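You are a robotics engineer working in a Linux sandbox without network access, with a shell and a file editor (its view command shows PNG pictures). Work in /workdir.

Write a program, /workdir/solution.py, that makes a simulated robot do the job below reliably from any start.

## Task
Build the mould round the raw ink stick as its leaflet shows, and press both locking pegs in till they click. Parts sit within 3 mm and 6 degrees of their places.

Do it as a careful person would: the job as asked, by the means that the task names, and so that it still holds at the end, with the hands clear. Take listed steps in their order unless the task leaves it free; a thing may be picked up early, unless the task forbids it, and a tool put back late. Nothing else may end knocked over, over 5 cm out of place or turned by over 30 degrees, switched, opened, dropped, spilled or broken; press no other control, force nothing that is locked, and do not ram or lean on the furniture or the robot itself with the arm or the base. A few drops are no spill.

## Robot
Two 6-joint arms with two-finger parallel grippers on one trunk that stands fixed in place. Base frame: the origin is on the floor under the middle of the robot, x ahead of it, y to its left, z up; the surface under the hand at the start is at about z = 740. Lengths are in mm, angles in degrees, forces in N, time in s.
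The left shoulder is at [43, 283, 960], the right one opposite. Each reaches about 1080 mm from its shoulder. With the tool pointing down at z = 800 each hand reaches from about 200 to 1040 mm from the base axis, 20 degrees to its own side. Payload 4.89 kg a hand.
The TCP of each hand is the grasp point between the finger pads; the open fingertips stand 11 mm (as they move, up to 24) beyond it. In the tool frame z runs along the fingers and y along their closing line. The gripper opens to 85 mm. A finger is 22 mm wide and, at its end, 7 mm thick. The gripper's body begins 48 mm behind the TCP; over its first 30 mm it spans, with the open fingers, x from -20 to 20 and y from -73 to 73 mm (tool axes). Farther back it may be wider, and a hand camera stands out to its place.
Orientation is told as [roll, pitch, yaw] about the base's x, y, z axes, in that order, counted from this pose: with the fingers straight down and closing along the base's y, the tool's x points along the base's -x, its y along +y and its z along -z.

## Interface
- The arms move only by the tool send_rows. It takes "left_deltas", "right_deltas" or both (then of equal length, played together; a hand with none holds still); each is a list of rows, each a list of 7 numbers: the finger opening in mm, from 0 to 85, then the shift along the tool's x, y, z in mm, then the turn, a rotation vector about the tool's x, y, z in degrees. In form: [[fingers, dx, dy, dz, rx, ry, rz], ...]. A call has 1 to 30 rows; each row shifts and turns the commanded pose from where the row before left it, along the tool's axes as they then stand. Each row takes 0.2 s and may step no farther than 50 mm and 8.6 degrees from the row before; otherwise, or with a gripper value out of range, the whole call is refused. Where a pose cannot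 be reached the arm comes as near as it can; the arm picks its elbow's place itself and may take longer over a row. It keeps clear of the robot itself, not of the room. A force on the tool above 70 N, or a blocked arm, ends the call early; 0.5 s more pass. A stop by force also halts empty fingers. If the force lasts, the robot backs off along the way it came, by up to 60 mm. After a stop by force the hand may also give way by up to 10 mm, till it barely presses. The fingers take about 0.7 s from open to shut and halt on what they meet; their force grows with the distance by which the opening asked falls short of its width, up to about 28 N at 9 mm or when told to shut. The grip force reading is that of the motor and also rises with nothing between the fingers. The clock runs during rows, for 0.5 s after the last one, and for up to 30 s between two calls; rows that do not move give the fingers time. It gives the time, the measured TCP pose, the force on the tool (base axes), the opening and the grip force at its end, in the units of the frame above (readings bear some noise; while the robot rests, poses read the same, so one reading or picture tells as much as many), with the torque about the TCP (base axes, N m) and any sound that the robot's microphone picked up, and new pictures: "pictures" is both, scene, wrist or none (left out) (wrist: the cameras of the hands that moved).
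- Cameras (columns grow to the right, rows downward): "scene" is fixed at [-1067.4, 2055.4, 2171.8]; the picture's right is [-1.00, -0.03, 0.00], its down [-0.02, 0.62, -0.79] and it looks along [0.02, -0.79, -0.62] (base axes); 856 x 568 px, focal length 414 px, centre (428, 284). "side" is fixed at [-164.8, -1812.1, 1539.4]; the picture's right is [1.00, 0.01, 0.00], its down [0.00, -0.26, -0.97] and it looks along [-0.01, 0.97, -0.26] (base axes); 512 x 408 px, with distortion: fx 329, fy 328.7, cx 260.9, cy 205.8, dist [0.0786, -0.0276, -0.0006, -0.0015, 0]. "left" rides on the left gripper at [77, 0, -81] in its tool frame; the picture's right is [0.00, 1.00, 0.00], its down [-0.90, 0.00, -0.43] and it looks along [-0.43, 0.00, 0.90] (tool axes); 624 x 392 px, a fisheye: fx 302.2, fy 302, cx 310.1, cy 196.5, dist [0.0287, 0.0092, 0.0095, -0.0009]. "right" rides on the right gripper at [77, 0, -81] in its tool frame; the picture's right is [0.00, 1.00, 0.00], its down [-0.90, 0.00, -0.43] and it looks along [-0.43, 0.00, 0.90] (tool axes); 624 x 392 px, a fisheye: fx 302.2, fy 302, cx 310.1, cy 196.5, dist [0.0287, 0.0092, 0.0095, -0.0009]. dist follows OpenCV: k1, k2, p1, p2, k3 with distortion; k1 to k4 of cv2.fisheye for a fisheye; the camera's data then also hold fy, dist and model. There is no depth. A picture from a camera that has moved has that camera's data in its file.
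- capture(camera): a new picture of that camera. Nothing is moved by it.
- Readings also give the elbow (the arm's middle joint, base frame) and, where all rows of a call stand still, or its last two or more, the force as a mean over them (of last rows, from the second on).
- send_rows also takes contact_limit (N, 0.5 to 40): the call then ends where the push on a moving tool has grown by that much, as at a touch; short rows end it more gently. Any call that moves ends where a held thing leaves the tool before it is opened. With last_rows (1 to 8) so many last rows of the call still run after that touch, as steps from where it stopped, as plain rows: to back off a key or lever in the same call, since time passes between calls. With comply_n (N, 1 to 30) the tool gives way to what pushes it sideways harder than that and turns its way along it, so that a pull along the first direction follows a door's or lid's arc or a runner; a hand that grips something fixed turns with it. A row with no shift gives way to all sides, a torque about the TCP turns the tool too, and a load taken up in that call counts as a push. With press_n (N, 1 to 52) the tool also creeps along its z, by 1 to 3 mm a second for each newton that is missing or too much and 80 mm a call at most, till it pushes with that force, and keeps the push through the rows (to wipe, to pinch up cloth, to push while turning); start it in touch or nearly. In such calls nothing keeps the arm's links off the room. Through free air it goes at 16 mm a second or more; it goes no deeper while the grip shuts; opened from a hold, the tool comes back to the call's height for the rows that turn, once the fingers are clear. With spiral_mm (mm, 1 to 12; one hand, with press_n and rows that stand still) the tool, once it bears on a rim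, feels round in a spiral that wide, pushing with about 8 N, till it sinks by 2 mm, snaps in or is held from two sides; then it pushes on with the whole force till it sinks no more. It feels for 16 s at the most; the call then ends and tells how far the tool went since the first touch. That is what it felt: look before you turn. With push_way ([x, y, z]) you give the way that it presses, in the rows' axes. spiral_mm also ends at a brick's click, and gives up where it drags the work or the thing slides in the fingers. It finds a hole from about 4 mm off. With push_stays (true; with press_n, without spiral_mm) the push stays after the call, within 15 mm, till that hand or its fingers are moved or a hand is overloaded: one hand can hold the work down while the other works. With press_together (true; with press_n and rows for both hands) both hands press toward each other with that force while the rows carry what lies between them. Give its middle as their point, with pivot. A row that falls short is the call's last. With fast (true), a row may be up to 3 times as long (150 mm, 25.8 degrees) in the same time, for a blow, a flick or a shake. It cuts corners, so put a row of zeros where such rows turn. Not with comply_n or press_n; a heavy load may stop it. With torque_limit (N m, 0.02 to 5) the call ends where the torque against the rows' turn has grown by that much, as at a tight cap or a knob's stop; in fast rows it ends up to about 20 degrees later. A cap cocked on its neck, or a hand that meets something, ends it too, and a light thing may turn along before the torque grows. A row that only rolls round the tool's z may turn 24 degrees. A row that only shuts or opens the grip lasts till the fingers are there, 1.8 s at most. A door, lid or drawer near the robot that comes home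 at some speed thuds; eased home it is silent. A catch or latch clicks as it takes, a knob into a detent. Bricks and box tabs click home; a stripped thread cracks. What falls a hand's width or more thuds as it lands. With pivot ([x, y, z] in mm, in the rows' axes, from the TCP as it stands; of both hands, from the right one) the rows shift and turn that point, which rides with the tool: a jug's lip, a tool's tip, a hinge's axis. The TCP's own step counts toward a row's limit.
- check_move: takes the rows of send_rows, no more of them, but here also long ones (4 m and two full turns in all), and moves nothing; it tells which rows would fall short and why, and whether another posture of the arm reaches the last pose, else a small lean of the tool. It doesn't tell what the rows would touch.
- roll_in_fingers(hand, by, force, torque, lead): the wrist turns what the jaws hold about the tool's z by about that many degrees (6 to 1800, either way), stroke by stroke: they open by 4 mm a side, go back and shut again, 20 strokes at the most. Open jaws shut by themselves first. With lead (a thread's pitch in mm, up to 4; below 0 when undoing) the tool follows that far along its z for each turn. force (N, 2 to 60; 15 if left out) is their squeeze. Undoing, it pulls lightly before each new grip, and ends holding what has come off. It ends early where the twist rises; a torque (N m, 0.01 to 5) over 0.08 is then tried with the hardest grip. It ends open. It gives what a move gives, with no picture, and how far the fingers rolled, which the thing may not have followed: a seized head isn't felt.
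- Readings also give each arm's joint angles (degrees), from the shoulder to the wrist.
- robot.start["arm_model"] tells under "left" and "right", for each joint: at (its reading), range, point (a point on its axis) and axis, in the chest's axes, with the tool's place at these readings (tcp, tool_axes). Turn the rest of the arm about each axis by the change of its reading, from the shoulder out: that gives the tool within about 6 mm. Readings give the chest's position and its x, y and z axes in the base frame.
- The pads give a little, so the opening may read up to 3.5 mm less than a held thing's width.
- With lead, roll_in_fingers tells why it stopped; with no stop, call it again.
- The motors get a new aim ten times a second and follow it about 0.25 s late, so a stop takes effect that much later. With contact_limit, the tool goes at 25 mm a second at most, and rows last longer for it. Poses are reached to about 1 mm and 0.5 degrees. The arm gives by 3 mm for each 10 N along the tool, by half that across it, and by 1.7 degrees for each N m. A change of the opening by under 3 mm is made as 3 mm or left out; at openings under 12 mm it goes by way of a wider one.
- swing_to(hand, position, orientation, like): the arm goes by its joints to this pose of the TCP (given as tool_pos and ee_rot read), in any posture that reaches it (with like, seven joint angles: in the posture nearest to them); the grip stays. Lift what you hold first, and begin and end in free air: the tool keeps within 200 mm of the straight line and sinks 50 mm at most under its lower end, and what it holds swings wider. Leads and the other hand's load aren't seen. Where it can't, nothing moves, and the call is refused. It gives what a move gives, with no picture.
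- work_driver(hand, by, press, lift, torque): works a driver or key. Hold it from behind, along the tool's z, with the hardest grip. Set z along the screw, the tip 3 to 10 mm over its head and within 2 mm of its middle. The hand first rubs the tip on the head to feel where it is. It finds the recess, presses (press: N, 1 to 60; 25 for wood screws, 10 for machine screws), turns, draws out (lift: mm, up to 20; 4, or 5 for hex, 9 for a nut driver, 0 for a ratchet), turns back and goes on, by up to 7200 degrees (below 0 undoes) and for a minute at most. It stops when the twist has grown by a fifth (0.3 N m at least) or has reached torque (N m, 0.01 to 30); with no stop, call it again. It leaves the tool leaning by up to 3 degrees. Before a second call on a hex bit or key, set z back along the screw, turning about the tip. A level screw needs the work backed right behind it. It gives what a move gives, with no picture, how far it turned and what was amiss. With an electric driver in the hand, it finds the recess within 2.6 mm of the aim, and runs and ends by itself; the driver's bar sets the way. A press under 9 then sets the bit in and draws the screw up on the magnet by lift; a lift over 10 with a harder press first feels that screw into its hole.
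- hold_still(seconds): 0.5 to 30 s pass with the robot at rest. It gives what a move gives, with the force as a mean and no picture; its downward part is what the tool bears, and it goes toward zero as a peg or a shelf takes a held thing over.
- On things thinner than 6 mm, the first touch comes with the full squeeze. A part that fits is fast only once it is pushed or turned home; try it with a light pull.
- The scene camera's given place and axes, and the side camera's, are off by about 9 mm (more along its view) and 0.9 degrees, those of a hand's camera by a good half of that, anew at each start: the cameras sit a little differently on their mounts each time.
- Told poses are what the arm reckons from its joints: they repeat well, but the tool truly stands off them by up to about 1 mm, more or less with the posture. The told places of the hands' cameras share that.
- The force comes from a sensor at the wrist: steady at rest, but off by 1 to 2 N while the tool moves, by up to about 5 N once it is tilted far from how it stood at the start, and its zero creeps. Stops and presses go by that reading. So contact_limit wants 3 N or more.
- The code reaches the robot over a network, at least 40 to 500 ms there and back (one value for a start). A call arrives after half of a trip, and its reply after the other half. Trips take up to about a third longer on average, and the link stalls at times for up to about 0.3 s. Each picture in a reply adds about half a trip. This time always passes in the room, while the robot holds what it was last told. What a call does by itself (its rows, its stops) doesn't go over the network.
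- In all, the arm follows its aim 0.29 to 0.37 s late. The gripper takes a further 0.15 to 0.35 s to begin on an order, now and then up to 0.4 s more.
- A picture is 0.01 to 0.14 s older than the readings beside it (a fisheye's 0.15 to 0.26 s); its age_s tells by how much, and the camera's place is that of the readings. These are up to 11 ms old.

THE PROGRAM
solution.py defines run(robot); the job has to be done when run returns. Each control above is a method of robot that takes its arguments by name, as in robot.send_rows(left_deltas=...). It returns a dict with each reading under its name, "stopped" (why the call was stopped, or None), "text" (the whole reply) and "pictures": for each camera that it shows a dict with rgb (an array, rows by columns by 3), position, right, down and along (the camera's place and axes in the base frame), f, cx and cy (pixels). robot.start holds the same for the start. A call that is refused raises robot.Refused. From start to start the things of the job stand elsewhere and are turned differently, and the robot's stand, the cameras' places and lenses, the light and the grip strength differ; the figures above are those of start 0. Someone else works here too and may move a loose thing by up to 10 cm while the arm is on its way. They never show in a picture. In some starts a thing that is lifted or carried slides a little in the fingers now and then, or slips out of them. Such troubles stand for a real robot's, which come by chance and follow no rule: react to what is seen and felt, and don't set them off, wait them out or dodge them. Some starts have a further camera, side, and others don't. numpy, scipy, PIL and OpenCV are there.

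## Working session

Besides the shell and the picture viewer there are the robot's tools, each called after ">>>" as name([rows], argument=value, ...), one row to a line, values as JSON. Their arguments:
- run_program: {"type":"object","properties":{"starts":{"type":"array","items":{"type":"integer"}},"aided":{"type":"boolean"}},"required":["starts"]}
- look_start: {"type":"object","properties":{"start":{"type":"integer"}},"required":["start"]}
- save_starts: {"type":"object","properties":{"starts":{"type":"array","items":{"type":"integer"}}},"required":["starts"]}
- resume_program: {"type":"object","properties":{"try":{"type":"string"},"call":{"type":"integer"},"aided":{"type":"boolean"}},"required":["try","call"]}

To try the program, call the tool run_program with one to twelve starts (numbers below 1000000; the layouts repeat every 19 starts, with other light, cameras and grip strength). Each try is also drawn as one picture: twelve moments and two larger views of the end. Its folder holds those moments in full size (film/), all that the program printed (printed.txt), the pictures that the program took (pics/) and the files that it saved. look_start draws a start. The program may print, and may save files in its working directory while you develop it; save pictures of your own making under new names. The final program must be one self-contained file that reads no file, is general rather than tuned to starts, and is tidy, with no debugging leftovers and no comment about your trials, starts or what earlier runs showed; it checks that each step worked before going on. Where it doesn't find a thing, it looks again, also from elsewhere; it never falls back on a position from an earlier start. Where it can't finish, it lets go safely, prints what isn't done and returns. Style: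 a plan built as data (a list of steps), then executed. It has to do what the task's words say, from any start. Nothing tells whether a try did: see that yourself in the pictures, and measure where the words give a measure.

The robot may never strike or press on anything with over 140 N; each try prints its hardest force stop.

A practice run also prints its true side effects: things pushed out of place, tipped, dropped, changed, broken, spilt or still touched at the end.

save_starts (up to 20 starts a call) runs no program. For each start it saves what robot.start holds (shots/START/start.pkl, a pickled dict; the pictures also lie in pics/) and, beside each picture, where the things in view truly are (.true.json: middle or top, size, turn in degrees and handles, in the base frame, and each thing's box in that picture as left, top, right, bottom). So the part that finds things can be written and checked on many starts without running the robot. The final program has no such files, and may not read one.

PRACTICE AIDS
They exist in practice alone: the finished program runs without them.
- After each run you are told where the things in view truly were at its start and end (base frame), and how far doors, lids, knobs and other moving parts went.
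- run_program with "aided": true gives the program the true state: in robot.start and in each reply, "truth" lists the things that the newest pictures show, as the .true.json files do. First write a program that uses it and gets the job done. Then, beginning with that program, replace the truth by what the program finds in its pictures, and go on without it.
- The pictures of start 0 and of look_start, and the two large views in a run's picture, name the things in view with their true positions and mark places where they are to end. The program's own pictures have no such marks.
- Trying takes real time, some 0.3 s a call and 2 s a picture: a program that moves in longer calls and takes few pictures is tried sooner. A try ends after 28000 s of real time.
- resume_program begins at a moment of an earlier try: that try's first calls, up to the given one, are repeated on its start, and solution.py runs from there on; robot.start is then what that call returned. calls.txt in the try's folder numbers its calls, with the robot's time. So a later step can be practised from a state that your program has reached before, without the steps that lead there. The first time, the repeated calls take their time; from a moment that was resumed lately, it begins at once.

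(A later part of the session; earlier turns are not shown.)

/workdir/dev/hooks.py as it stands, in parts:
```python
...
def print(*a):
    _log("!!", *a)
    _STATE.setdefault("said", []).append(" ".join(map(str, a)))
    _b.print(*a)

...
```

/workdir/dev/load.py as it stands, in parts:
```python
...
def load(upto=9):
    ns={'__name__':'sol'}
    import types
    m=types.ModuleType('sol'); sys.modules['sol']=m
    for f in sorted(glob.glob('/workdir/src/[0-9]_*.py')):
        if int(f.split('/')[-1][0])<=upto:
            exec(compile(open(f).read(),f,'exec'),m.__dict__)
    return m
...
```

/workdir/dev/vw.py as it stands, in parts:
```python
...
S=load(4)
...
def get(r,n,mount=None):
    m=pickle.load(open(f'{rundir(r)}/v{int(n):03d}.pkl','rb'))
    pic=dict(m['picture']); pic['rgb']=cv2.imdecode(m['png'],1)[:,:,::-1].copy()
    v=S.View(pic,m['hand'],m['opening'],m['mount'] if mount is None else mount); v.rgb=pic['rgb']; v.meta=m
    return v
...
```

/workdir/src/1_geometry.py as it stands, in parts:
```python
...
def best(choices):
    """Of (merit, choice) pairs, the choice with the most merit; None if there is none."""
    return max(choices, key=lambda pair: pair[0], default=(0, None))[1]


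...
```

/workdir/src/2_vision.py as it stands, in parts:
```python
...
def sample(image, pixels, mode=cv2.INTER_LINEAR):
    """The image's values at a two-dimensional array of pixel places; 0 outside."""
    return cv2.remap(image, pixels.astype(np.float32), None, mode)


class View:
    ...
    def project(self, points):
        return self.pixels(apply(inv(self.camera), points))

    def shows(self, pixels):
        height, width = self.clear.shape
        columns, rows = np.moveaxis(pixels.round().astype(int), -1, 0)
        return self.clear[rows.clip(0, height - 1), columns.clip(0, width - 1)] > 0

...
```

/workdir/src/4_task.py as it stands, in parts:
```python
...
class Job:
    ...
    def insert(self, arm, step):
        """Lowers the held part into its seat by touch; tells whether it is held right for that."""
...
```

```bash
cd /workdir && sed -n 1,330p src/4_task.py
```

```text
# ---------------------------------------------------------------- the plan

@dataclass(eq=False)
class Step:
    action: str    # the method of Job that does it
    name: str
    kind: Kind = None
    seat: tuple = ()    # the part's middle in the base's frame
    way_in: tuple = ()    # the places that it passes, from the seat; the first is clear of the mould
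    drop: float = 0.0    # how far over its seat the fingers have to let it go


SIDE_NAMES = {-1: "first", 1: "second"}
PLAN = [
    Step("survey", "find the base and the parts"),
    Step("fit", "lay the carved die on its pins", DIE, (0, 0, 6), [(0, 0, 15)]),
    *(Step("fit", f"set the {SIDE_NAMES[s]} end block", END, (s * 53, 0, 14), [(0, 0, 21)]) for s in SIDES),
    *(Step("fit", f"set the {SIDE_NAMES[s]} side cheek", CHEEK, (0, s * 20.9, 14),
           [(0, s * 1.6, 32), (0, s * 1.6, 24), (0, 0, 20)]) for s in SIDES),
    Step("fit", "put in the ink stick", INK, (0, 0, 18), [(0, 0, 21)], drop=12),
    Step("fit", "put in the pressing block", RED, (0, 0, 33), [(0, 0, 9)]),
    Step("fit", "lay the yoke on the posts", YOKE, (0, 0, 49), [(0, 0, 12)]),
    *(step for s in SIDES for step in (
        Step("fit", f"stick the {SIDE_NAMES[s]} peg in", PEG, (s * POST_AT, 0, 51), [(0, 0, 31)], drop=8),
        Step("press", f"press the {SIDE_NAMES[s]} peg home", PEG, (s * POST_AT, 0, 51)))),
    Step("inspect", "check the finished mould"),
]

PATIENCE = 24    # setbacks allowed in one step
SEEN = 0.6    # the score from which a thing counts as seen
EASY = 12.0    # degrees that a joint must have left
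CARRY = 885.0    # the TCP's height on the way
PARKED = (380, 520, 1000)
SURVEY = [(560, 200, 1060, 0), (700, 230, 1040, 0)]    # x, y to the arm's own side, z, yaw
SEARCH = [(620, 0, 1040, 0), (640, 380, 1040, 0), (760, 100, 1040, 80), (760, 300, 1040, -80)]
# Views of a place: the hand's angles and the camera's distance.
BASE_VIEWS = [((0, 0, 0), 290), ((0, 0, 90), 200), ((0, 0, -90), 200), ((0, 0, 0), 190), ((0, -30, 0), 230),
              ((0, -25, 55), 220), ((0, -25, -55), 220)]
ROUND_VIEWS = [((0, 20, 0), 260), ((0, -15, 110), 240), ((0, -20, 30), 240), ((0, -20, -30), 240),
               ((0, -15, -110), 240)]
NUDGES = [(0, 0), (0, 0), (0, 1), (0, -1), (1, 0), (-1, 0)]


def seat_poses(step, base):
    """All poses of a part that count as sitting in its seat."""
    seat = base @ frame(step.seat, (0, 90 * (step.kind is PEG), 0))
    return [seat @ turn for turn in step.kind.symmetries]


def sits(step, pose, base):
    """Whether a part is in its seat; a peg may still stand proud of it."""
    seat = min(seat_poses(step, base), key=lambda seat: askew(seat, pose))
    shift, proud = pose[:3, 3] - seat[:3, 3], step.drop * (step.kind is PEG)
    return norm(shift[:2]) < 2.8 and -2.5 < shift[2] < 2.5 + proud and askew(seat, pose) < 5 + proud


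def carried(hand):
    return raised(hand, max(30.0, CARRY - hand[2, 3]))


def way_out(hand):
    """The most upward direction in which the fingers slide along what lies between them."""
    way = np.array([0, 0, 1]) - hand[2, 1] * hand[:3, 1]
    return way / norm(way)


def on_grid(layer, points):
    """A map's values under these points."""
    index = ((points[:, :2] - GRID_CORNER) / GRID).round().astype(int).clip(0, np.subtract(layer.shape, 1))
    return layer[index[:, 0], index[:, 1]]


class Job:
    """What is known of the workplace, and the skills that the plan's steps are made of."""

    def __init__(self, robot):
        self.arms = [Arm(robot, side) for side in ("left", "right")]
        self.arm = self.arms[1]    # the arm at work; the other one is parked
        self.leaflets = []
        self.loose = []    # things that lie upright on the table
        self.fallen = []    # parts that lie in any other way
        self.missing = []    # things that are gone from where they last were
        self.seated = {}    # by step, with poses in the base's frame
        self.bare = np.zeros(table_grid(TABLE).shape[:2], bool)    # where the bare table has been seen
        self.target = None    # the thing that the fingers are about to take
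        self.failed_grasps = []
        self.done = set()

    # ------------------------------------------------------------ moving among the things

    def mould(self, base):
        return [Thing(BASE, base)] + [Thing(part.kind, base @ part.pose) for part in self.seated.values()]

    def fixtures(self, arm):
        return self.leaflets + (self.mould(arm.base) if arm.base is not None else [])

    def things(self, arm, without=None):
        pins = [Thing(PINS, arm.base)] if arm.base is not None else []
        return [thing for thing in self.fixtures(arm) + pins + self.fallen + self.loose if thing is not without]

    def forget(self, thing):
        self.loose, self.fallen = ([other for other in things if other is not thing]
                                   for things in (self.loose, self.fallen))

    def ease(self, arm, *poses):
        """Degrees that the arm's joints have left at these poses; below 0 where it cannot or must not go."""
        plays, wrists = zip(*map(arm.chain.reach, poses))
        return min(plays) if clearance(self.leaflets, np.vstack(wrists), 100) > 80 else -1

    def use(self, arm):
        if arm is not self.arm:
            self.park(next(other for other in self.arms if other is not arm))
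            self.arm = arm

    def park(self, arm):
        self.travel(arm, frame(np.multiply(PARKED, (1, arm.sign, 1))))

    def travel(self, arm, pose):
        """Goes up, across and down to a pose; higher or drawn back where something is in the way."""
        start, goal = arm.aim, arm.chain.waypoint(pose)
        if norm(goal[:2] - start[:2]) < 15 and norm(goal[3:] - start[3:]) < 15:
            return arm.follow([goal], step=15)
        skin, routes = gripper_skin(arm.span if arm.held else arm.asked)[::3], []
        if arm.held:
            skin = np.vstack([skin, apply(arm.held.pose, arm.held.kind.shape.points)])
        for height, back in itertools.product(CARRY + np.arange(0, 200, 35), (1000, 800, 720, 640, 560)):
            up, over = (np.r_[end[:2], max(end[2], height), end[3:]] for end in (start, goal))
            route = [up] + [np.r_[min(end[0], back), end[1:]] for end in (up, over)] + [over]
            poses = [posed(point) for a, b in zip(route, route[1:]) for point in between(a, b, 25, 10)]
            points = np.vstack([apply(pose, skin) for pose in poses])
            room = min(clearance(self.things(arm), points), points[:, 2].min() - TABLE - 50)
            routes.append((room - 100 * sum(self.ease(arm, pose) < 4 for pose in poses[::2]), route))
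            if routes[-1][0] > 6:
                break
        route = best(routes)
        if route[0][2] > start[2]:
            arm.follow(route[:1], step=15)
        arm.follow(route[1:] + [goal], step=25 if arm.held else 40)

    # ------------------------------------------------------------ looking

    def look_from(self, arm, pose):
        self.use(arm)
        arm.asked = OPEN
        self.travel(arm, pose)
        return arm.look()

    def look_over(self, arm, x, y, z, yaw):
        return self.look_from(arm, frame((x, y * arm.sign, z), (0, 0, yaw)))

    def viewpoints(self, arm, target, ways):
        """Poses with the target in the middle of the picture, or as near to that as there is reach and room."""
        inward = (arm.chain.points[0] - target) * (1, 1, 0)
        poses = []
        for rpy, distance in ways:
            centred = frame(target, rpy) @ frame((77 - 0.43 * distance, 0, 0.9 * distance - 81))
            for shift, height in itertools.product(range(0, 100, 15), (0, 30)):
                pose = raised(moved(centred, shift * inward / norm(inward)), height)
                if (clearance(self.things(arm), apply(pose, gripper_skin(OPEN))) > 18
                        and self.ease(arm, pose) > EASY):
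                    poses.append(pose)
                    break
        return poses

    def look_round(self, target):
        """Views of a place from all sides, by the arm that gets most of them."""
        poses = {arm: self.viewpoints(arm, target, ROUND_VIEWS) for arm in self.arms}
        arm = max(self.arms, key=lambda arm: (len(poses[arm]), arm is self.arm))
        return [self.look_from(arm, pose) for pose in poses[arm]]

    def note_leaflets(self, views):
        found = [leaflet for view in views for leaflet in spot(view, LEAFLET) if leaflet.score > 0.5]
        self.leaflets = []
        for leaflet in sorted(found, key=lambda leaflet: -leaflet.score):
            if all(apart(leaflet.pose, other.pose) > 400 for other in self.leaflets):
                self.leaflets.append(leaflet)

    def take_stock(self, arm, view):
        """Puts what a view shows of the loose things in place of what was known of that area."""
        fixed, before = self.fixtures(arm) + self.fallen, self.loose
        found = [thing for kind in LOOSE_KINDS for thing in detect(view, kind, others=fixed) if thing.score > SEEN
                 and min(other.distance([thing.pose[:3, 3]])[0] for other in fixed) > 0]
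        for thing in before:
            _, colour, in_sight = agreement(view, thing.kind, thing.pose, fixed)
            if in_sight < 0.95 or colour > 0.5:
                found.append(thing if in_sight < 0.95 else Thing(thing.kind, thing.pose, SEEN))
        self.loose = distinct(found)
        self.missing += [thing for thing in before if not any(thing.is_at(other) for other in self.loose)]
        self.bare |= view.likeness("table", view.project(table_grid(TABLE))) > 0.5

    def calibrate_camera(self, arm, rough):
        views = [self.look_from(arm, pose) for pose in self.viewpoints(arm, rough, BASE_VIEWS)]
        sightings = {view: base.pose for view, base in zip(views, map(sight_base, views)) if base.score > 0.5}
        if len(sightings) < 3:
            raise Setback("the base was not seen well enough")
        mount, base = calibrate(list(sightings), list(sightings.values()))
        for view in sightings:
            view.remount(mount)
        if np.median([agreement(view, BASE, base)[0] for view in sightings]) < 0.6:
            raise Setback("the views of the base do not agree")
        arm.mount = mount
        arm.base = base if base[1, 0] > 0 else base @ frame(rpy=(0, 0, 180))

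    def review(self, views):
        """Checks the seated parts that show; one that is found out of its seat has to be fitted again."""
        base = self.arm.base
        for step in list(self.seated):
            part = self.seated.pop(step)
            pose, others = base @ part.pose, self.things(self.arm)
            if np.mean([agreement(view, part.kind, pose, others)[2] for view in views]) > 0.3:
                seen = measure_freely(views, part.kind, pose, others, (2, 1, 0.5))
                if seen.score < SEEN or not sits(step, seen.pose, base):
                    seen = max(seen, locate(views, part.kind, pose[:3, 3], others), key=lambda thing: thing.score)
                if seen.score > SEEN and not sits(step, seen.pose, base):
                    self.fallen.append(seen)
                    self.done -= {other for other in PLAN if other.seat == step.seat}
                    continue
            self.seated[step] = part

    def hunt(self, lost):
        """Seeks a missing part from all sides around where it last was, however it may have fallen."""
        kind, centre = lost.kind, np.r_[lost.pose[:2, 3], TABLE + 20]
        views = self.look_round(centre)
        self.forget(lost)
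        arm, known = self.arm, self.loose
        if len(views) > 2:
            self.take_stock(arm, views[0])
            self.loose = [thing for thing in self.loose if thing.kind is not kind
                          or norm(thing.pose[:2, 3] - centre[:2]) > 130 or any(map(thing.is_at, known))]
            found = locate(views, kind, centre, self.things(arm))
            if found.score > SEEN:
                self.note(found)
            if norm(centre - arm.base[:3, 3]) < 160:
                self.review(views)
        self.missing.remove(lost)

    def note(self, thing):
        """Lists a part as loose if it lies upright on the table, else as fallen."""
        pose = min((thing.pose @ turn for turn in thing.kind.symmetries), key=tilt)
        height = TABLE + thing.kind.size[2] / 2
        if tilt(pose) < 3 + 7 * (thing.kind is PEG) and abs(pose[2, 3] - height) < 2:
            self.loose.append(Thing(thing.kind, frame((*pose[:2, 3], height), (0, 0, angles(pose)[2])), thing.score))
        else:
            self.fallen.append(Thing(thing.kind, pose, thing.score))

    def find(self, kind, near=None):
        """A free part of this kind; where none is known, it is sought, at last all over the table."""
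        places = list(itertools.product(self.arms, SURVEY + SEARCH))
        centres = [self.arm.base] + [frame((x, y, 0)) for x in (760, 560) for y in (-330, -110, 110, 330)]
        while True:
            fallen, loose, missing = ([thing for thing in things if thing.kind is kind]
                                      for things in (self.fallen, self.loose, self.missing))
            if fallen or loose:
                return min(fallen or loose, key=lambda thing: -thing.score if near is None else apart(thing.pose, near))
            if missing:
                self.hunt(missing[-1])
            elif places:
                arm, place = places.pop(0)
                self.take_stock(arm, self.look_over(arm, *place))
            elif centres:
                self.missing.append(Thing(kind, centres.pop(0)))
            else:
                raise Impasse(f"no {kind.name} was found")

    def measure_held(self, arm, view):
        """Finds how the part sits in the fingers now, where it may have slid or swung."""
        hand, kind = arm.pose, arm.held.kind
        axes, pivot = hand[:3, :3], hand @ frame((0, 0, -15))
        stayed = fit_pose([view], kind, hand @ arm.held.pose, (0.3, 0.5, 0.15, 0.2, 0.15, 0.3), (1, 0.5, 0.5), axes=axes)
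        choices = [(agreement(view, kind, stayed)[0], stayed)]
        for swings, doubt in (((0,), 0.12), (range(-20, 21, 2), 0.25)):
            slides = [inv(stayed) @ pivot @ frame((x, 0, z), (0, swing, 0)) @ inv(pivot) @ stayed
                      for x, z, swing in itertools.product(range(-10, 11), range(-10, 5), swings)]
            slid = fit_pose([view], kind, slide_onto_edges(view, kind, stayed, slides),
                            (2, 0.2, 2, 0.2, 2 if len(swings) > 1 else 0.15, 0.2), (1, 0.5, 0.5), axes=axes)
            choices.append((agreement(view, kind, slid)[0] - doubt, slid))
        arm.held.pose = inv(hand) @ best(choices)

    def measure_base(self, arm, view):
        """The base's pose as the arm reckons it in its present posture."""
        others = self.mould(arm.base)[1:] + self.fallen + self.loose
        if arm.held:
            others.append(arm.load)
        return fit_pose([view], BASE, arm.base, (1, 1, 0.2, 0.05, 0.05, 0.3), (1.5, 0.8, 0.5), others)

    # ------------------------------------------------------------ picking up and putting down

    def seating(self, arm, step, held, base):
        """The easiest pose of the hand that brings a part, held like this, to its seat; or None."""
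        skin, choices = gripper_skin(step.kind.size[1] + 6), []
        for seat in seat_poses(step, base):
            hand = raised(seat, step.drop) @ inv(held)
            if tilt(hand) < (60 if step.kind is PEG else 22) and clearance(self.things(arm), apply(hand, skin)) > 0.3:
                ease = self.ease(arm, hand, carried(hand))
                nearness = askew(hand, arm.pose) < 10 and arm.held is not None
                if ease > EASY - 4 * nearness:
                    choices.append((min(ease, 45) + 100 * nearness - abs(angles(hand)[2]) / 10, hand))
        return best(choices)

    def grasp_room(self, thing, grasp):
        """The room that the gripper has at a grasp, and the opening with which it gets there."""
        hand = thing.pose @ grasp.pose
        if apply(hand, gripper_skin(grasp.width))[:, 2].min() > TABLE + 1.2:
            for margin in (9, 4.5):
                opening = min(OPEN, grasp.width + margin)
                points = apply(hand, gripper_skin(opening))
                points = np.vstack([points, points[::2] + 15 * way_out(hand)])
                room = clearance(self.things(self.arm, without=thing), points, 6)
                if room > 1 and thing.distance(points).min() > 1:
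                    return room - (9 - margin), opening
        return None, None

    def choose_grasp(self, thing, step, most=3):
        """The arm and grasp that bring a part to its seat with the fewest regrasps, up to most; or None."""
        rooms = {}
        for moves in range(most + 1):
            choices = []
            for grasp in sorted(grasps(thing.kind)[0], key=lambda grasp: grasp.cost):
                hand = thing.pose @ grasp.pose
                if grasp.moves > moves or tilt(hand) > STEEPEST or len(choices) > 60:
                    continue
                if grasp not in rooms:
                    rooms[grasp] = self.grasp_room(thing, grasp)[0]
                if rooms[grasp] is None:
                    continue
                body = apply(hand, gripper_skin(grasp.width))
                low = body[(body[:, 2] < TABLE + 50) & (norm(body - hand[:3, 3], axis=1) > 50)]
                cost = (grasp.cost - 3 * rooms[grasp] + tilt(hand) / 10 + np.sum(~on_grid(self.bare, low)) / 5
```

```bash
cd /workdir && sed -n 330,600p src/4_task.py; cat dev/hooks.py; cat dev/lg.sh; cat dev/mkjob.py
```

```text
                cost = (grasp.cost - 3 * rooms[grasp] + tilt(hand) / 10 + np.sum(~on_grid(self.bare, low)) / 5
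                        + 15 * sum(apart(hand, other) < 5 and askew(hand, other) < 20 for other in self.failed_grasps))
                for arm in self.arms:
                    ease = self.ease(arm, hand, carried(hand))
                    if ease > EASY:
                        choices.append((cost - min(ease, 40) / 5 - 2 * (arm is self.arm), arm, grasp))
            for _, arm, grasp in sorted(choices, key=lambda choice: choice[0]):
                if moves or self.seating(arm, step, inv(grasp.pose), arm.base) is not None:
                    return arm, grasp
        return None

    def pick(self, step):
        """Takes up a part for this step, after a fresh look from above; returns the arm that holds it."""
        thing, looked = self.find(step.kind), None
        for _ in range(6):
            choice = self.choose_grasp(thing, step)
            if choice is None:
                raise Impasse(f"the fingers cannot get at the {step.kind.name}")
            arm, grasp = choice
            hand = thing.pose @ grasp.pose
            if thing in self.fallen or (looked is not None and arm is self.arm
                                        and apart(hand, looked) < 20 and askew(hand, looked) < 20):
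                self.take(arm, thing, grasp)
                return arm
            self.take_stock(arm, self.look_from(arm, carried(hand)))
            thing, looked = self.find(step.kind, near=thing.pose), hand
        raise Setback(f"the {step.kind.name} was not found where it had been seen")

    def take(self, arm, thing, grasp):
        """Comes down on a part, with a last close look, and shuts the fingers on it."""
        kind, hand = thing.kind, thing.pose @ grasp.pose
        way, least = way_out(hand), 0.35 if thing in self.fallen else 0.7
        self.use(arm)
        arm.asked = self.grasp_room(thing, grasp)[1]
        self.travel(arm, moved(hand, 30 * way))
        self.target = thing
        self.failed_grasps.append(hand)
        view, others = arm.look(), self.things(arm, without=thing)
        seen = measure(view, kind, thing.pose, others, (3, 3, 0.3, 0.1, 0.1, 4))
        if (seen.score < least or apart(seen.pose, thing.pose) > 4
                or kind is DIE and is_turned_over([view], seen, others)):
            raise Setback(f"the {kind.name} does not lie as it did")
        arm.move(moved(seen.pose @ grasp.pose, 22 * way))
        if arm.feel([-22 * way], limit=7, step=2):
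            raise Setback(f"the fingers met something at the {kind.name}")
        arm.grip(SHUT)
        if not -4.5 < arm.opening - grasp.width < 1.5:
            raise Setback(f"the fingers missed the {kind.name}")
        self.failed_grasps.pop()
        self.forget(thing)
        self.target = None
        offset = (inv(arm.pose) @ seen.pose)[:3, 3] - inv(grasp.pose)[:3, 3]
        arm.held, arm.span = Thing(kind, moved(inv(grasp.pose), offset * (1, 0, 1))), arm.opening

    def let_go(self, arm):
        """Opens the fingers a little and draws them up, clear of what they held."""
        thing = arm.load if arm.held and not arm.has_lost_hold else self.target
        arm.held = None
        if arm.asked == SHUT:
            arm.grip(min(OPEN, max(arm.opening, 0) + 8))
        height = max(CARRY - 25, thing.top + 40 if thing else 0) - arm.aim[2]
        if height > 0:
            arm.lift(height)

    def free_table(self, arm):
        """A map of the distance to the nearest thing, known or not."""
        free = cv2.morphologyEx(self.bare.astype(np.uint8), cv2.MORPH_CLOSE, np.ones((4, 4), np.uint8))
        for thing in self.things(arm):
            cells = (apply(thing.pose, thing.kind.shape.corners)[:, :2] - GRID_CORNER) / GRID
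            cv2.fillConvexPoly(free, cv2.convexHull(cells[:, ::-1].round().astype(np.int32)), 0)
        return cv2.distanceTransform(np.pad(free, 1), cv2.DIST_L2, 3)[1:-1, 1:-1] * GRID

    def placings(self, arm):
        """Poses in which the held part can be laid on the table, with the regrasps left; the best first."""
        kind, grasp = arm.held.kind, inv(arm.held.pose)
        free, skin, to_go = self.free_table(arm), gripper_skin(min(OPEN, arm.span + 8)), grasps(kind)[1]
        spots = table_grid(TABLE)[::20, ::20].reshape(-1, 3)
        merits = np.minimum(on_grid(free, spots), 110) - 0.2 * norm(spots - apply(arm.base, (0, 160, 0)), axis=1)
        for k in sorted(to_go, key=lambda k: (to_go[k], tilt(ATTITUDES[k] @ grasp))):
            resting = raised(ATTITUDES[k], kind.half_height(ATTITUDES[k]))
            if tilt(resting @ grasp) > STEEPEST + 5 or apply(resting @ grasp, gripper_skin(arm.span))[:, 2].min() < 0.3:
                continue
            for spot, yaw in itertools.product(spots[np.argsort(-merits)[:25]], range(0, 360, 30)):
                thing = Thing(kind, frame(spot, (0, 0, yaw)) @ resting)
                hand = thing.pose @ grasp
                body = apply(hand, skin)
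                if (on_grid(free, apply(thing.pose, kind.shape.points)).min() > 22
                        and on_grid(free, body[body[:, 2] < TABLE + 50]).min(initial=9) > 8
                        and clearance(self.things(arm), body[body[:, 2] > TABLE + 20]) > 12
                        and self.ease(arm, hand, carried(hand)) > 1.5 * EASY):
                    yield thing, to_go[k]

    def set_down(self, arm, step):
        """Lays the held part on a free spot of the table from where it gets to its seat soonest."""
        placings = list(itertools.islice(self.placings(arm), 30))
        if not placings:
            raise Impasse(f"there is no room to lay the {arm.held.kind.name} down")
        thing = next((thing for thing, moves in placings if self.choose_grasp(thing, step, moves)), placings[0][0])
        self.travel(arm, raised(thing.pose @ inv(arm.held.pose), 35))
        self.measure_held(arm, arm.look())
        arm.move(raised(thing.pose @ inv(arm.held.pose), 20))
        arm.feel([(0, 0, -22)], limit=5)
        self.let_go(arm)
        self.note(thing)

    def line_up(self, arm, step, nudge):
        """Brings the held part over the way in by sight; returns the hand's pose for the seat, and the base."""
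        base, height = arm.base, None
        for _ in range(4):
            hand = self.seating(arm, step, arm.held.pose, base)
            if hand is None:
                return None, base
            entry = moved(hand, base[:3, :3] @ np.add(step.way_in[0], (*nudge, -step.drop)))
            if height is None:
                height = max(25.0, CARRY - 15 - entry[2, 3])
                self.travel(arm, raised(entry, height))
            elif apart(entry, arm.pose) < 0.9 and askew(entry, arm.pose) < 0.5:
                break
            else:
                arm.approach(entry)
            view = arm.look()
            self.measure_held(arm, view)
            base = self.measure_base(arm, view)
        return hand, base

    def insert(self, arm, step):
        """Lowers the held part into its seat by touch; tells whether it is held right for that."""
        for nudge in NUDGES:
            hand, base = self.line_up(arm, step, nudge)
            if hand is None:
                return False
            way = np.array([*step.way_in[1:], (0, 0, step.drop - 1.5)]) - step.way_in[0]
            arm.feel(way @ base[:3, :3].T, limit=10)
            if arm.pose[2, 3] - hand[2, 3] < 2:
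                return True
            arm.lift(step.way_in[0][2] + 5)
        raise Setback(f"the {step.kind.name} does not go in")

    # ------------------------------------------------------------ the plan's actions

    def survey(self, _):
        """Finds the base and the leaflets, calibrates both cameras, and takes stock of the parts."""
        views = {arm: [self.look_over(arm, *place) for place in SURVEY] for arm in self.arms}
        every_view = sum(views.values(), [])
        self.note_leaflets(every_view)
        base = max(map(sight_base, every_view), key=lambda thing: thing.score)
        for arm, place in itertools.product(self.arms, SEARCH):
            if base.score < 0.5:
                base = sight_base(self.look_over(arm, *place))
        if base.score < 0.5:
            raise Impasse("the mould's base was not found")
        for arm in reversed(self.arms):
            self.calibrate_camera(arm, np.r_[base.pose[:2, 3], TABLE + 35])
            for view in views[arm]:
                view.remount(arm.mount)
        self.note_leaflets(every_view)
        for arm in self.arms:
            for view in views[arm]:
                self.take_stock(arm, view)

    def fit(self, step):
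        """Brings a part to its seat, by way of the table where it has to be taken anew."""
        thing = self.find(step.kind)
        if sits(step, thing.pose, self.arm.base):
            self.forget(thing)
        else:
            for _ in range(4):
                if self.insert(self.pick(step), step):
                    break
                self.set_down(self.arm, step)
            else:
                raise Setback(f"the {step.kind.name} was not taken the right way")
            self.let_go(self.arm)
        arm, seat = self.arm, raised(seat_poses(step, np.eye(4))[0], step.drop * (step.kind is PEG))
        view = arm.look()
        base = self.measure_base(arm, view)
        seen = measure(view, step.kind, base @ seat, self.mould(base), (1, 1, 2, 1, 1, 2), (2, 1, 0.5, 0.5))
        self.seated[step] = Thing(step.kind, seat)
        if seen.score < SEEN or not sits(step, seen.pose, base):
            self.review(self.look_round(arm.base[:3, 3]))
        if step not in self.seated:
            raise Setback(f"the {step.kind.name} did not stay in its seat")

    def press(self, step):
        """Pushes a peg home with the shut fingertips."""
        top = np.add(step.seat, (0, 0, PEG.size[0] / 2 + tip_length(SHUT)))
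        ways = [(arm, arm.base @ frame(top, (0, 0, yaw))) for arm in self.arms for yaw in (-90, 0, 180)]
        arm, hand = max(ways, key=lambda way: (min(self.ease(way[0], way[1], carried(way[1])), EASY), way[0] is self.arm))
        self.use(arm)
        arm.asked = SHUT
        self.travel(arm, raised(hand, 24))
        for _ in range(2):
            arm.feel([(0, 0, -26)], limit=4)
            arm.feel([(0, 0, -27)], limit=38, step=0.9)
            height, clicked = arm.pose[2, 3] - hand[2, 3], "snap" in arm.heard or "click" in arm.heard
            arm.move(raised(hand, 24), step=8)
            if clicked:
                break
        if abs(height) > 3:
            raise Setback("the peg did not go home")
        for fitted, part in self.seated.items():
            if fitted.seat == step.seat:
                part.pose = seat_poses(fitted, np.eye(4))[0]

    def inspect(self, _):
        self.review(self.look_round(self.arm.base[:3, 3]))
        if len(self.seated) < sum(step.action == "fit" for step in PLAN):
            raise Setback("a part has left its seat")

    # ------------------------------------------------------------ after a setback, and at the end

    def recover(self, step):
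        """Frees the hand, then looks at how things lie where the setback happened."""
        arm = self.arm
        if step.kind is None:
            return
        lost = arm.load if arm.held else self.target or Thing(step.kind, arm.pose)
        self.missing.append(lost)
        if arm.held and not arm.has_lost_hold:
            self.set_down(arm, step)
        else:
            self.let_go(arm)
        self.target = None
        self.hunt(lost)

    def withdraw(self, step):
        """Lays down what is still held, if need be where it is, and takes the hand out of the way."""
        arm, mishaps = self.arm, suppress(Setback, self.arm.robot.Refused)
        with mishaps:
            if arm.held and not arm.has_lost_hold:
                self.set_down(arm, step)
        with mishaps:
            if arm.held and not arm.has_lost_hold:
                arm.feel([(0, 0, TABLE - arm.aim[2])], limit=5, step=3)
        with mishaps:
            self.let_go(arm)
        with mishaps:
            self.park(arm)


def run(robot):
    job = Job(robot)
    patience, step, set_back = dict.fromkeys(PLAN, PATIENCE), None, False
    while to_do := [step for step in PLAN if step not in job.done]:
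        step = step if set_back else to_do[0]
        if patience[step] <= 0:
            print("Not done:", "; ".join(left.name for left in to_do))
            break
        try:
            if set_back:
                job.recover(step)
            else:
                getattr(job, step.action)(step)
                job.done.add(step)
            set_back = False
        except (Setback, robot.Refused) as setback:
            print(f"{step.name}: {setback}")
            patience[step] -= PATIENCE // 3 if isinstance(setback, Impasse) else 1
            set_back = True
    job.withdraw(step)


# ---------------------------------------------------------------- development hooks
import pickle, time as _time, builtins as _b, sys as _sys, random as _random
_N = [0]
_STATE = {}
_SABOTAGE = @SAB@
_MAXDROPS = @MAXD@

def _log(*a):
    with open("log.txt", "a") as f:
        _b.print(*a, file=f)

def print(*a):
    _log("!!", *a)
    _STATE.setdefault("said", []).append(" ".join(map(str, a)))
    _b.print(*a)

def _fmt(x):
    if isinstance(x, np.ndarray) and x.shape == (4, 4):
        return str(spelled(x).round(1).tolist())
    if isinstance(x, Thing):
        return f"{x.kind.name}:{x.score:.2f}@{_fmt(x.pose)}"
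    if isinstance(x, (Step, Kind)):
        return x.name
    if isinstance(x, Grasp):
        return f"grasp(w{x.width} m{x.moves} c{x.cost:.0f} {_fmt(x.pose)})"
    if isinstance(x, Arm):
        return x.side
    if isinstance(x, (list, tuple)):
        return "[" + ", ".join(_fmt(v) for v in x) + "]"
    if isinstance(x, View):
        return f"view{x.number}"
    if isinstance(x, np.ndarray):
        return str(x.round(1).tolist())
    if isinstance(x, float):
        return f"{x:.2f}"
    return str(x)

def _wrap(cls, name, after=None, before=False):
    inner = getattr(cls, name)
    def outer(self, *a, **k):
        if before:
            _log(f"> {name} {_fmt(a)}")
        r = inner(self, *a, **k)
        if after:
            after(self, r, *a, **k)
        return r
    setattr(cls, name, outer)

def _truth(reply):
    t = reply.get("truth")
    return [] if not t else t["things"] if isinstance(t, dict) else t

def _look2(self):
    reply = self.robot.capture(camera=self.side)
    picture = reply["pictures"][self.side]
    view = View(picture, self.pose, self.opening, self.mount)
    view.number = _N[0]; _N[0] += 1
    view.truth = _truth(reply)
    meta = dict(picture={k: v for k, v in picture.items() if k != "rgb"}, hand=self.pose, opening=self.opening, mount=self.mount, side=self.side, base=self.base,
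                held=None if not self.held else (self.held.kind.name, self.held.pose), truth=view.truth)
    job = _STATE.get("job")
    meta["loose"] = [(t.kind.name, t.pose) for t in job.loose + job.fallen]
    meta["seated"] = [(t.kind.name, t.pose) for t in job.seated.values()]
    meta["leaflets"] = [t.pose for t in job.leaflets]
    meta["png"] = cv2.imencode(".png", picture["rgb"][:, :, ::-1])[1]
    pickle.dump(meta, open(f"v{view.number:03d}.pkl", "wb"))
    _log(f"  view{view.number} t={self.reply['time']} {self.side} {_fmt(self.pose)} open {self.opening}")
    if self.held and view.truth:
        near = min(view.truth, key=lambda t: norm(np.array(t["centre"]) - (self.pose @ self.held.pose)[:3, 3]))
        _log("  TRUE in hand", near["name"], apply(inv(self.pose), near["centre"]).round(1), near["yaw"], near["tilt"])
    return view
Arm.look = _look2

def _sent(self, r, waypoints, **k):
    sound = [line for line in self.heard.split("\n") if line.startswith("heard")]
    if r or k or sound:
        _log(f"  send t={self.reply['time']} {k} -> {str(r)[:70]} {sound} at {_fmt(self.pose)} aimz {self.aim[2]:.1f} F {self.reply[self.side + '_wrist_force']} open {self.opening}")
_wrap(Arm, "send", _sent)
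_wrap(Arm, "grip", lambda s, r, o: _log(f"  grip {o:.1f} -> {s.opening} force {s.reply[s.side + '_grasp_force']}"))
_wrap(Arm, "approach", lambda s, r, p: _log(f"  approach miss {_fmt(inv(p) @ s.pose)}"))
def _init(s, r, robot):
    _STATE.update(job=s, dice=_random.Random(int(robot.start["left_tool_pos"][0] * 10)), drops=0)
_wrap(Job, "__init__", _init)
_wrap(Job, "take_stock", lambda s, r, *a: _log("  stock", [f"{t.kind.name}:{t.score:.2f}@{spelled(t.pose)[[0, 1, 5]].round().tolist()}" for t in s.loose]))
_wrap(Job, "note_leaflets", lambda s, r, *a: _log("  leaflets", _fmt(s.leaflets)))
_wrap(Job, "calibrate_camera", lambda s, r, arm, *a: _log("  calibrated", arm.side, _fmt(arm.mount), _fmt(arm.base)))
_wrap(Job, "measure_held", lambda s, r, arm, *a: _log("  held", _fmt(arm.held)))
_wrap(Job, "take", lambda s, r, arm, t, g: _log("  taken", _fmt(arm.held)), before=True)
_wrap(Job, "measure_base", lambda s, r, arm, *a: _log("  base", _fmt(inv(arm.base) @ r)))
for _name in ("fit", "press", "set_down", "recover", "line_up", "hunt", "note", "review", "inspect", "shove"):
    if hasattr(Job, _name):
        _wrap(Job, _name, before=True)
_best = best
def best(choices):
    if _sys._getframe(1).f_code.co_name == "measure_held":
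        hand = _STATE["job"].arm.pose
        _log("  hyp", [f"{m:.2f} {_fmt(inv(hand) @ p)}" for m, p in choices])
    return _best(choices)
_measure = measure
def measure(view, kind, guess, *a, **k):
    r = _measure(view, kind, guess, *a, **k)
    if _sys._getframe(1).f_code.co_name not in ("<listcomp>", "detect", "sight_base"):
        _log(f"  measure {_sys._getframe(1).f_code.co_name} {_fmt(r)} from {_fmt(guess)}")
    return r
_freely = measure_freely
def measure_freely(views, kind, guess, *a, **k):
    r = _freely(views, kind, guess, *a, **k)
    if _sys._getframe(1).f_code.co_name == "review":
        _log(f"  reviewed {_fmt(r)} from {_fmt(guess)}")
    return r
_locate = locate
def locate(views, kind, centre, others):
    t0 = _time.time()
    r = _locate(views, kind, centre, others)
    pickle.dump(dict(views=[v.number for v in views], kind=kind.name, centre=centre, others=[(t.kind.name, t.pose) for t in others], found=(r.score, r.pose)),
                open(f"loc{views[0].number:03d}_{kind.name[:3]}{len(others)}.pkl", "wb"))
    true = {(t["name"], tuple(t["centre"]), t["yaw"], t["tilt"]) for v in views for t in v.truth if kind.name.split()[-1] in t["name"] and kind.name.split()[0] in t["name"]}
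    _log(f"  located {_fmt(r)} in {_fmt(views)} ({_time.time() - t0:.0f}s) TRUE {[t[1:] for t in true]}")
    return r

if _SABOTAGE:
    _travel = Job.travel
    def _travel2(self, arm, pose):
        dice = _STATE["dice"]
        if arm.held and _STATE["drops"] < _MAXDROPS and dice.random() < _SABOTAGE:
            _STATE["drops"] += 1
            share = dice.choice([0, 1, dice.random(), dice.random(), dice.uniform(0.7, 1)])
            point = arm.aim + share * (arm.chain.waypoint(pose) - arm.aim)
            point[2] = max(point[2], CARRY)
            _travel(self, arm, posed(point))
            tip = posed(arm.aim) @ frame(rpy=(dice.gauss(0, 8), dice.gauss(0, 5), 0))
            arm.move(tip)
            held, arm.held = arm.held, None
            arm.grip(min(OPEN, arm.span + 6)); arm.grip(SHUT)
            arm.held = held
            _log("  SABOTAGE at", _fmt(arm.pose), round(share, 2))
            raise Setback(f"test drop of the {held.kind.name}")
        return _travel(self, arm, pose)
    Job.travel = _travel2
#!/bin/bash
# lg.sh run_start [extra exclusion]
grep -v "  stock\|  sight\|  base\|  approach\|  view\|  grip\|  calibrated\|  leaflets${2:+\\|$2}" /workdir/runs/$1/log.txt | sed -e 's/\.0\([],)]\)/\1/g' -e 's/-0\([],]\)/0\1/g' -e 's/, /,/g' -e "s/'contact_limit': //" -e 's/view//g'
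import sys,time; sys.path.insert(0,'/workdir/dev')
from vw import *
class R:
    Refused=RuntimeError
def mkjob(run,n,bare=True):
    st=int(run.split('start')[1]); import os
    r=R(); r.start=pickle.load(open(f'/workdir/shots/{st if os.path.exists(f"/workdir/shots/{st}") else st%19}/start.pkl','rb'))
    job=S.Job(r); v=get(run,n); m=v.meta
    for a in job.arms: a.base=m['base']
    arm=job.arm=job.arms[m['side']=='right']; arm.mount=m['mount']
    arm.reply=dict(r.start); p=S.spelled(m['hand']); arm.reply.update({f'{arm.side}_tool_pos':p[:3],f'{arm.side}_ee_rot':p[3:],f'{arm.side}_opening':m['opening']}); arm.aim=p
    job.leaflets=[S.Thing(S.LEAFLET,p) for p in m['leaflets']]
    for nme,p in m['loose']: job.note(S.Thing(KINDS[nme],p))
    fits=[s for s in S.PLAN if s.action=='fit']
    for nme,p in m['seated']:
        job.seated[min((s for s in fits if s.kind.name==nme),key=lambda s:np.linalg.norm(p[:3,3]-s.seat))]=S.Thing(KINDS[nme],p)
    if m['held']: arm.held=S.Thing(KINDS[m['held'][0]],m['held'][1]); arm.span=m['opening']
    if bare:
        for k in list(range(4))+[k for k in range(18,n,2)][-12:]:
            w=get(run,k,m['mount'] if k<2 and m['side']=='left' else None)
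            if not w.meta['held']: job.bare|=w.likeness('table',w.project(S.table_grid(S.TABLE)))>0.5
    return job,arm,v
```

View /workdir/start0/pics/000_scene.png

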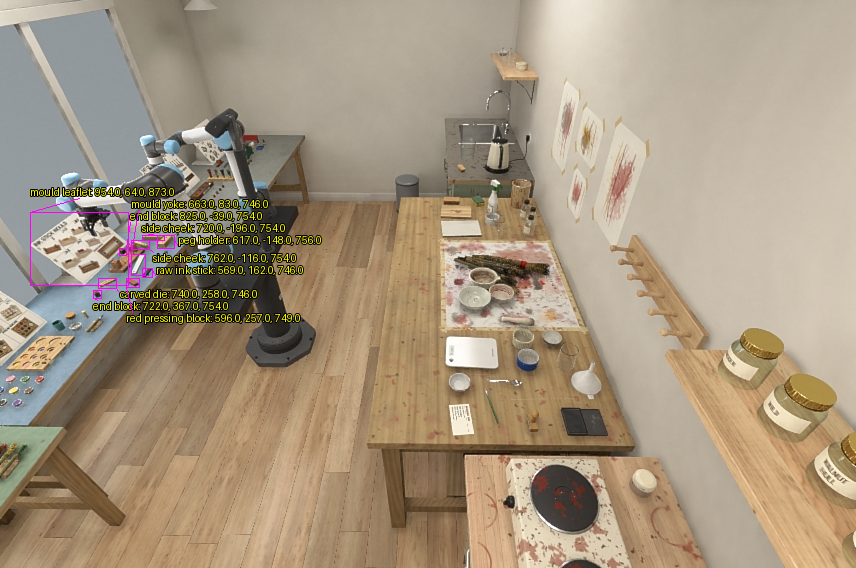

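```bash
cd /workdir && python3 - <<'E'
import pickle,numpy as np
L=pickle.load(open('dev/layouts.pkl','rb'))
print(type(L), len(L))
k=list(L)[0] if isinstance(L,dict) else 0
print(L[k])
E
cat dev/vw.py; cat dev/load.py; ls runs | tail -20; du -sh runs shots; df -h /workdir | tail -1
```

```text
<class 'dict'> 19
[{'name': 'carved die', 'centre': [679.0, 339.0, 746.0], 'size': [80.0, 24.0, 12.0], 'yaw': 40.0, 'tilt': 0, 'foot_top_z': [740.0, 752.0], 'box': [59, 241, 73, 245]}, {'name': 'end block', 'centre': [530.0, 227.0, 754.0], 'size': [24.0, 24.0, 28.0], 'yaw': 111.0, 'tilt': 0, 'foot_top_z': [740.0, 768.0], 'box': [93, 237, 98, 242]}, {'name': 'side cheek', 'centre': [740.0, -293.0, 754.0], 'size': [130.0, 16.0, 28.0], 'yaw': -49.0, 'tilt': 0, 'foot_top_z': [740.0, 768.0]}, {'name': 'end block', 'centre': [476.0, 5.0, 754.0], 'size': [24.0, 24.0, 28.0], 'yaw': -178.0, 'tilt': 0, 'foot_top_z': [740.0, 768.0]}, {'name': 'side cheek', 'centre': [725.0, -179.0, 754.0], 'size': [130.0, 16.0, 28.0], 'yaw': -29.0, 'tilt': 0, 'foot_top_z': [740.0, 768.0], 'box': [106, 220, 113, 227]}, {'name': 'raw ink stick', 'centre': [529.0, 165.0, 746.0], 'size': [77.0, 22.0, 12.0], 'yaw': 13.0, 'tilt': 0, 'foot_top_z': [740.0, 752.0], 'box': [97, 237, 107, 240]}, {'name': 'red pressing block', 'centre': [734.0, 187.0, 749.0], 'size': [80.0, 24.0, 18.0], 'yaw': -89.0, 'tilt': 0, 'foot_top_z': [740.0, 758.0], 'box': [70, 234, 80, 239]}, {'name': 'mould yoke', 'centre': [600.0, 121.0, 746.0], 'size': [192.0, 26.0, 12.0], 'yaw': 89.0, 'tilt': 0, 'foot_top_z': [740.0, 752.0], 'box': [86, 231, 107, 240]}, {'name': 'blue locking peg', 'centre': [542.0, -57.0, 749.0], 'size': [19.0, 19.0, 44.0], 'yaw': 179.0, 'tilt': 90, 'foot_top_z': [738.0, 760.0]}, {'name': 'blue locking peg', 'centre': [510.0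, -298.0, 749.0], 'size': [19.0, 19.0, 44.0], 'yaw': -163.0, 'tilt': 90, 'foot_top_z': [740.0, 759.0]}, {'name': 'peg holder', 'centre': [567.0, -198.0, 756.0], 'size': [100.0, 44.0, 32.0], 'yaw': -90.0, 'tilt': 0, 'foot_top_z': [740.0, 772.0]}, {'name': 'brass brush cap', 'centre': [620.0, 485.0, 761.0], 'size': [13.0, 13.0, 42.0], 'yaw': -90.0, 'tilt': 0, 'foot_top_z': [740.0, 782.0]}, {'name': 'cork stopper', 'centre': [697.0, 487.0, 751.0], 'size': [40.0, 40.0, 22.0], 'yaw': -90.0, 'tilt': 0, 'foot_top_z': [740.0, 762.0], 'box': [43, 247, 50, 252]}, {'name': 'mould leaflet', 'centre': [906.0, -17.0, 873.0], 'size': [420.0, 193.0, 265.0], 'yaw': -91.0, 'tilt': 0, 'foot_top_z': [740.0, 1005.0], 'box': [45, 193, 102, 237]}]
import sys,pickle,glob; sys.path.insert(0,'/workdir/dev')
from load import *
import numpy as np, cv2
S=load(4)
KINDS={k.name:k for k in S.LOOSE_KINDS+(S.BASE,)}
def rundir(r): return glob.glob(f"/workdir/runs/{r}")[0] if "_" in str(r) else glob.glob(f"/workdir/runs/{int(r):03d}_*")[0]
def get(r,n,mount=None):
    m=pickle.load(open(f'{rundir(r)}/v{int(n):03d}.pkl','rb'))
    pic=dict(m['picture']); pic['rgb']=cv2.imdecode(m['png'],1)[:,:,::-1].copy()
    v=S.View(pic,m['hand'],m['opening'],m['mount'] if mount is None else mount); v.rgb=pic['rgb']; v.meta=m
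    return v
def draw(v,things,k=3,crop=None,mask=True,gamma=0.75):
    rgb=(255*(v.rgb/255.)**gamma).astype(np.uint8)
    img=cv2.resize(rgb[:,:,::-1],None,fx=k,fy=k,interpolation=cv2.INTER_CUBIC)
    if mask:
        cs,_=cv2.findContours(cv2.resize(v.clear,None,fx=k,fy=k,interpolation=cv2.INTER_NEAREST),cv2.RETR_LIST,cv2.CHAIN_APPROX_NONE)
        cv2.drawContours(img,cs,-1,(255,128,0),1)
    for t,col in things:
        _,px,_,_=v.edges(t.kind.shape,t.pose,[o for o,_ in things if o is not t and o.kind is not t.kind])
        for p in px: cv2.circle(img,(int((p[0]+.5)*k),int((p[1]+.5)*k)),1,col,-1)
    if crop: img=img[crop[1]*k:crop[3]*k,crop[0]*k:crop[2]*k]
    return img
def scene(v):
    m=v.meta; out=[]
    if m['base'] is not None:
        out.append((S.Thing(S.BASE,m['base']),(0,255,255)))
        out+=[(S.Thing(KINDS[n],m['base']@p),(255,255,0)) for n,p in m['seated']]
    if m['held']: out.append((S.Thing(KINDS[m['held'][0]],m['hand']@m['held'][1]),(0,255,0)))
    out+=[(S.Thing(KINDS[n],p),(255,0,255)) for n,p in m['loose']]
    return out
if __name__=='__main__':
    r=sys.argv[1]; mode=sys.argv[2]; ims=[]
    for n in sys.argv[3:]:
        v=get(r,n)
        if mode=='full': im=draw(v,scene(v),k=1 if len(sys.argv)>7 else 2 if len(sys.argv)==4 else 1)
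        elif mode=='raw': im=draw(v,[],k=1 if len(sys.argv)>4 else 2,mask=False)
        elif mode=='rawc': im=draw(v,[],k=3,crop=(210,110,410,340),mask=False)
        else: im=draw(v,scene(v),k=3,crop=(210,110,410,340))
        cv2.putText(im,str(n),(5,20),0,0.7,(0,0,255),2); ims.append(im)
    cols=min(len(ims),3 if mode in('crop','rawc') else 2 if len(ims)<5 else 3)
    while len(ims)%cols: ims.append(ims[0]*0)
    cv2.imwrite('/workdir/view/v.png',np.vstack([np.hstack(ims[i:i+cols]) for i in range(0,len(ims),cols)]))
import glob, sys
def load(upto=9):
    ns={'__name__':'sol'}
    import types
    m=types.ModuleType('sol'); sys.modules['sol']=m
    for f in sorted(glob.glob('/workdir/src/[0-9]_*.py')):
        if int(f.split('/')[-1][0])<=upto:
            exec(compile(open(f).read(),f,'exec'),m.__dict__)
    return m
NAMES={'carved die':'DIE','end block':'END','side cheek':'CHEEK','raw ink stick':'INK','red pressing block':'RED','mould yoke':'YOKE','blue locking peg':'PEG','peg holder':'HOLDER'}
002_start3
003_start0
004_start0
005_start0
008_start0
009_start0
009_start1
009_start2
009_start3
010_start1
010_start4
011_start1
011_start6
787M	runs
304M	shots
/dev/vda        252G  2.5G   79G   4% /
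```

```bash
cd /workdir && python3 - <<'E'
import pickle,numpy as np
L=pickle.load(open('dev/layouts.pkl','rb'))
parts=('die','end block','cheek','ink stick','pressing','yoke','peg')
for k in sorted(L):
    P=np.array([t['centre'] for t in L[k] if any(p in t['name'] for p in parts)])
    lf=[t for t in L[k] if t['name']=='mould leaflet']
    other=[(t['name'][:12],t['centre'][:2]) for t in L[k] if not any(p in t['name'] for p in parts) and t['name']!='mould leaflet']
    print(k,len(P),'x',P[:,0].min(),P[:,0].max(),'y',P[:,1].min(),P[:,1].max(),'leaf',lf[0]['centre'][:2] if lf else None, other[:4])
E
python3 - <<'E'
import sys; sys.path.insert(0,'/workdir/dev')
from vw import *
ims=[]
for run in ['009_start0','009_start1','009_start2','009_start3','010_start4','011_start6']:
    x,y=np.meshgrid(np.arange(1050,350,-2.),np.arange(700,-700,-2.),indexing='ij'); g=np.dstack([x,y,x*0+740])
    acc=np.zeros(g.shape,np.float32); best=np.full(x.shape,1e9)
    for n in range(4):
        v=get(run,n); px=v.project(g); im=S.sample(v.rgb.astype(np.float32),px); ok=v.shows(px)
        d=np.linalg.norm(g-v.eye,axis=2); d[~ok]=1e9
        m=d<best; acc[m]=im[m]; best[m]=d[m]
    im=acc.astype(np.uint8)[:,:,::-1].copy()
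    for yy in range(-600,601,200): cv2.putText(im,str(yy),(int((700-yy)/2)-10,345),0,0.35,(0,255,255),1)
    for xx in range(400,1001,100): cv2.putText(im,str(xx),(0,int((1050-xx)/2)),0,0.35,(0,255,255),1)
    cv2.putText(im,run,(300,15),0,0.5,(0,0,255),1)
    ims.append(im)
cv2.imwrite('/workdir/view/v.png',np.vstack([np.hstack(ims[i:i+2]) for i in range(0,6,2)]))
E
```

```text
0 11 x 554.0 825.0 y -236.0 367.0 leaf [954.0, 64.0] [('brass brush ', [670.0, 535.0]), ('pocket brush', [589.0, 585.0]), ('brush rest', [590.0, 600.0]), ('cork stopper', [747.0, 537.0])]
1 11 x 492.0 764.0 y -362.0 249.0 leaf None [('brass brush ', [620.0, 385.0]), ('pocket brush', [539.0, 435.0]), ('cork stopper', [697.0, 387.0]), ('brush rest', [540.0, 450.0])]
2 11 x 516.0 784.0 y -256.0 370.0 leaf None [('brass brush ', [620.0, 535.0]), ('cork stopper', [697.0, 537.0]), ('pocket brush', [539.0, 585.0]), ('brush rest', [540.0, 600.0])]
3 11 x 476.0 740.0 y -298.0 339.0 leaf [906.0, -17.0] [('brass brush ', [620.0, 485.0]), ('cork stopper', [697.0, 487.0])]
4 11 x 561.0 827.0 y -235.0 399.0 leaf None [('brass brush ', [670.0, 535.0]), ('cork stopper', [747.0, 537.0]), ('pocket brush', [589.0, 585.0]), ('brush rest', [590.0, 600.0])]
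5 11 x 545.0 818.0 y -262.0 292.0 leaf None [('brass brush ', [670.0, 485.0]), ('cork stopper', [747.0, 487.0]), ('pocket brush', [589.0, 535.0]), ('white mixing', [670.0, 562.0])]
6 11 x 647.0 853.0 y -222.0 338.0 leaf None [('brass brush ', [720.0, 535.0]), ('cork stopper', [797.0, 537.0]), ('pocket brush', [639.0, 585.0]), ('brush rest', [640.0, 600.0])]
7 11 x 480.0 774.0 y -350.0 208.0 leaf [873.0, -115.0] [('brass brush ', [620.0, 385.0]), ('cork stopper', [697.0, 387.0]), ('pocket brush', [539.0, 435.0]), ('brush rest', [540.0, 450.0])]
8 11 x 491.0 738.0 y -349.0 269.0 leaf [896.0, -68.0] [('brass brush ', [620.0, 435.0]), ('cork stopper', [697.0, 437.0]), ('pocket brush', [539.0, 485.0]), ('brush rest', [540.0, 500.0])]
9 11 x 537.0 856.0 y -213.0 408.0 leaf [893.0, 117.0] [('brass brush ', [620.0, 585.0]), ('cork stopper', [697.0, 587.0]), ('teal water p', [697.0, 665.0]), ('white mixing', [620.0, 662.0])]
10 11 x 549.0 790.0 y -340.0 314.0 leaf None [('brass brush ', [670.0, 435.0]), ('cork stopper', [747.0, 437.0]), ('teal water p', [747.0, 515.0]), ('white mixing', [670.0, 512.0])]
11 11 x 502.0 841.0 y -335.0 132.0 leaf [885.0, 43.0] [('black-bound ', [663.0, -755.0]), ('red-bound ca', [617.0, -755.0]), ('white-bound ', [571.0, -755.0]), ('cane rest', [592.0, -755.0])]
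12 11 x 488.0 763.0 y -335.0 244.0 leaf [903.0, -50.0] [('red-bound ca', [617.0, -755.0]), ('white-bound ', [571.0, -755.0]), ('black-bound ', [663.0, -755.0]), ('blue-bound c', [525.0, -755.0])]
13 11 x 494.0 824.0 y -193.0 384.0 leaf [904.0, 67.0] [('brass brush ', [620.0, 535.0]), ('cork stopper', [697.0, 537.0]), ('pocket brush', [539.0, 585.0]), ('brush rest', [540.0, 600.0])]
14 11 x 506.0 766.0 y -222.0 329.0 leaf [894.0, -3.0] [('brass brush ', [620.0, 535.0]), ('cork stopper', [697.0, 537.0]), ('teal water p', [697.0, 615.0]), ('pocket brush', [539.0, 585.0])]
15 11 x 568.0 758.0 y -177.0 396.0 leaf None [('brass brush ', [670.0, 585.0]), ('cork stopper', [747.0, 587.0]), ('pocket brush', [589.0, 635.0]), ('teal water p', [747.0, 665.0])]
16 11 x 480.0 773.0 y -386.0 204.0 leaf None [('brass brush ', [620.0, 385.0]), ('cork stopper', [697.0, 387.0]), ('pocket brush', [539.0, 435.0]), ('brush rest', [540.0, 450.0])]
17 11 x 593.0 932.0 y -344.0 219.0 leaf None [('brass brush ', [720.0, 435.0]), ('pocket brush', [639.0, 485.0]), ('cork stopper', [797.0, 437.0]), ('brush rest', [640.0, 500.0])]
18 11 x 485.0 798.0 y -273.0 392.0 leaf [903.0, 37.0] [('red-bound ca', [617.0, -655.0]), ('black-bound ', [663.0, -655.0]), ('white-bound ', [571.0, -655.0]), ('cane rest', [592.0, -655.0])]
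```

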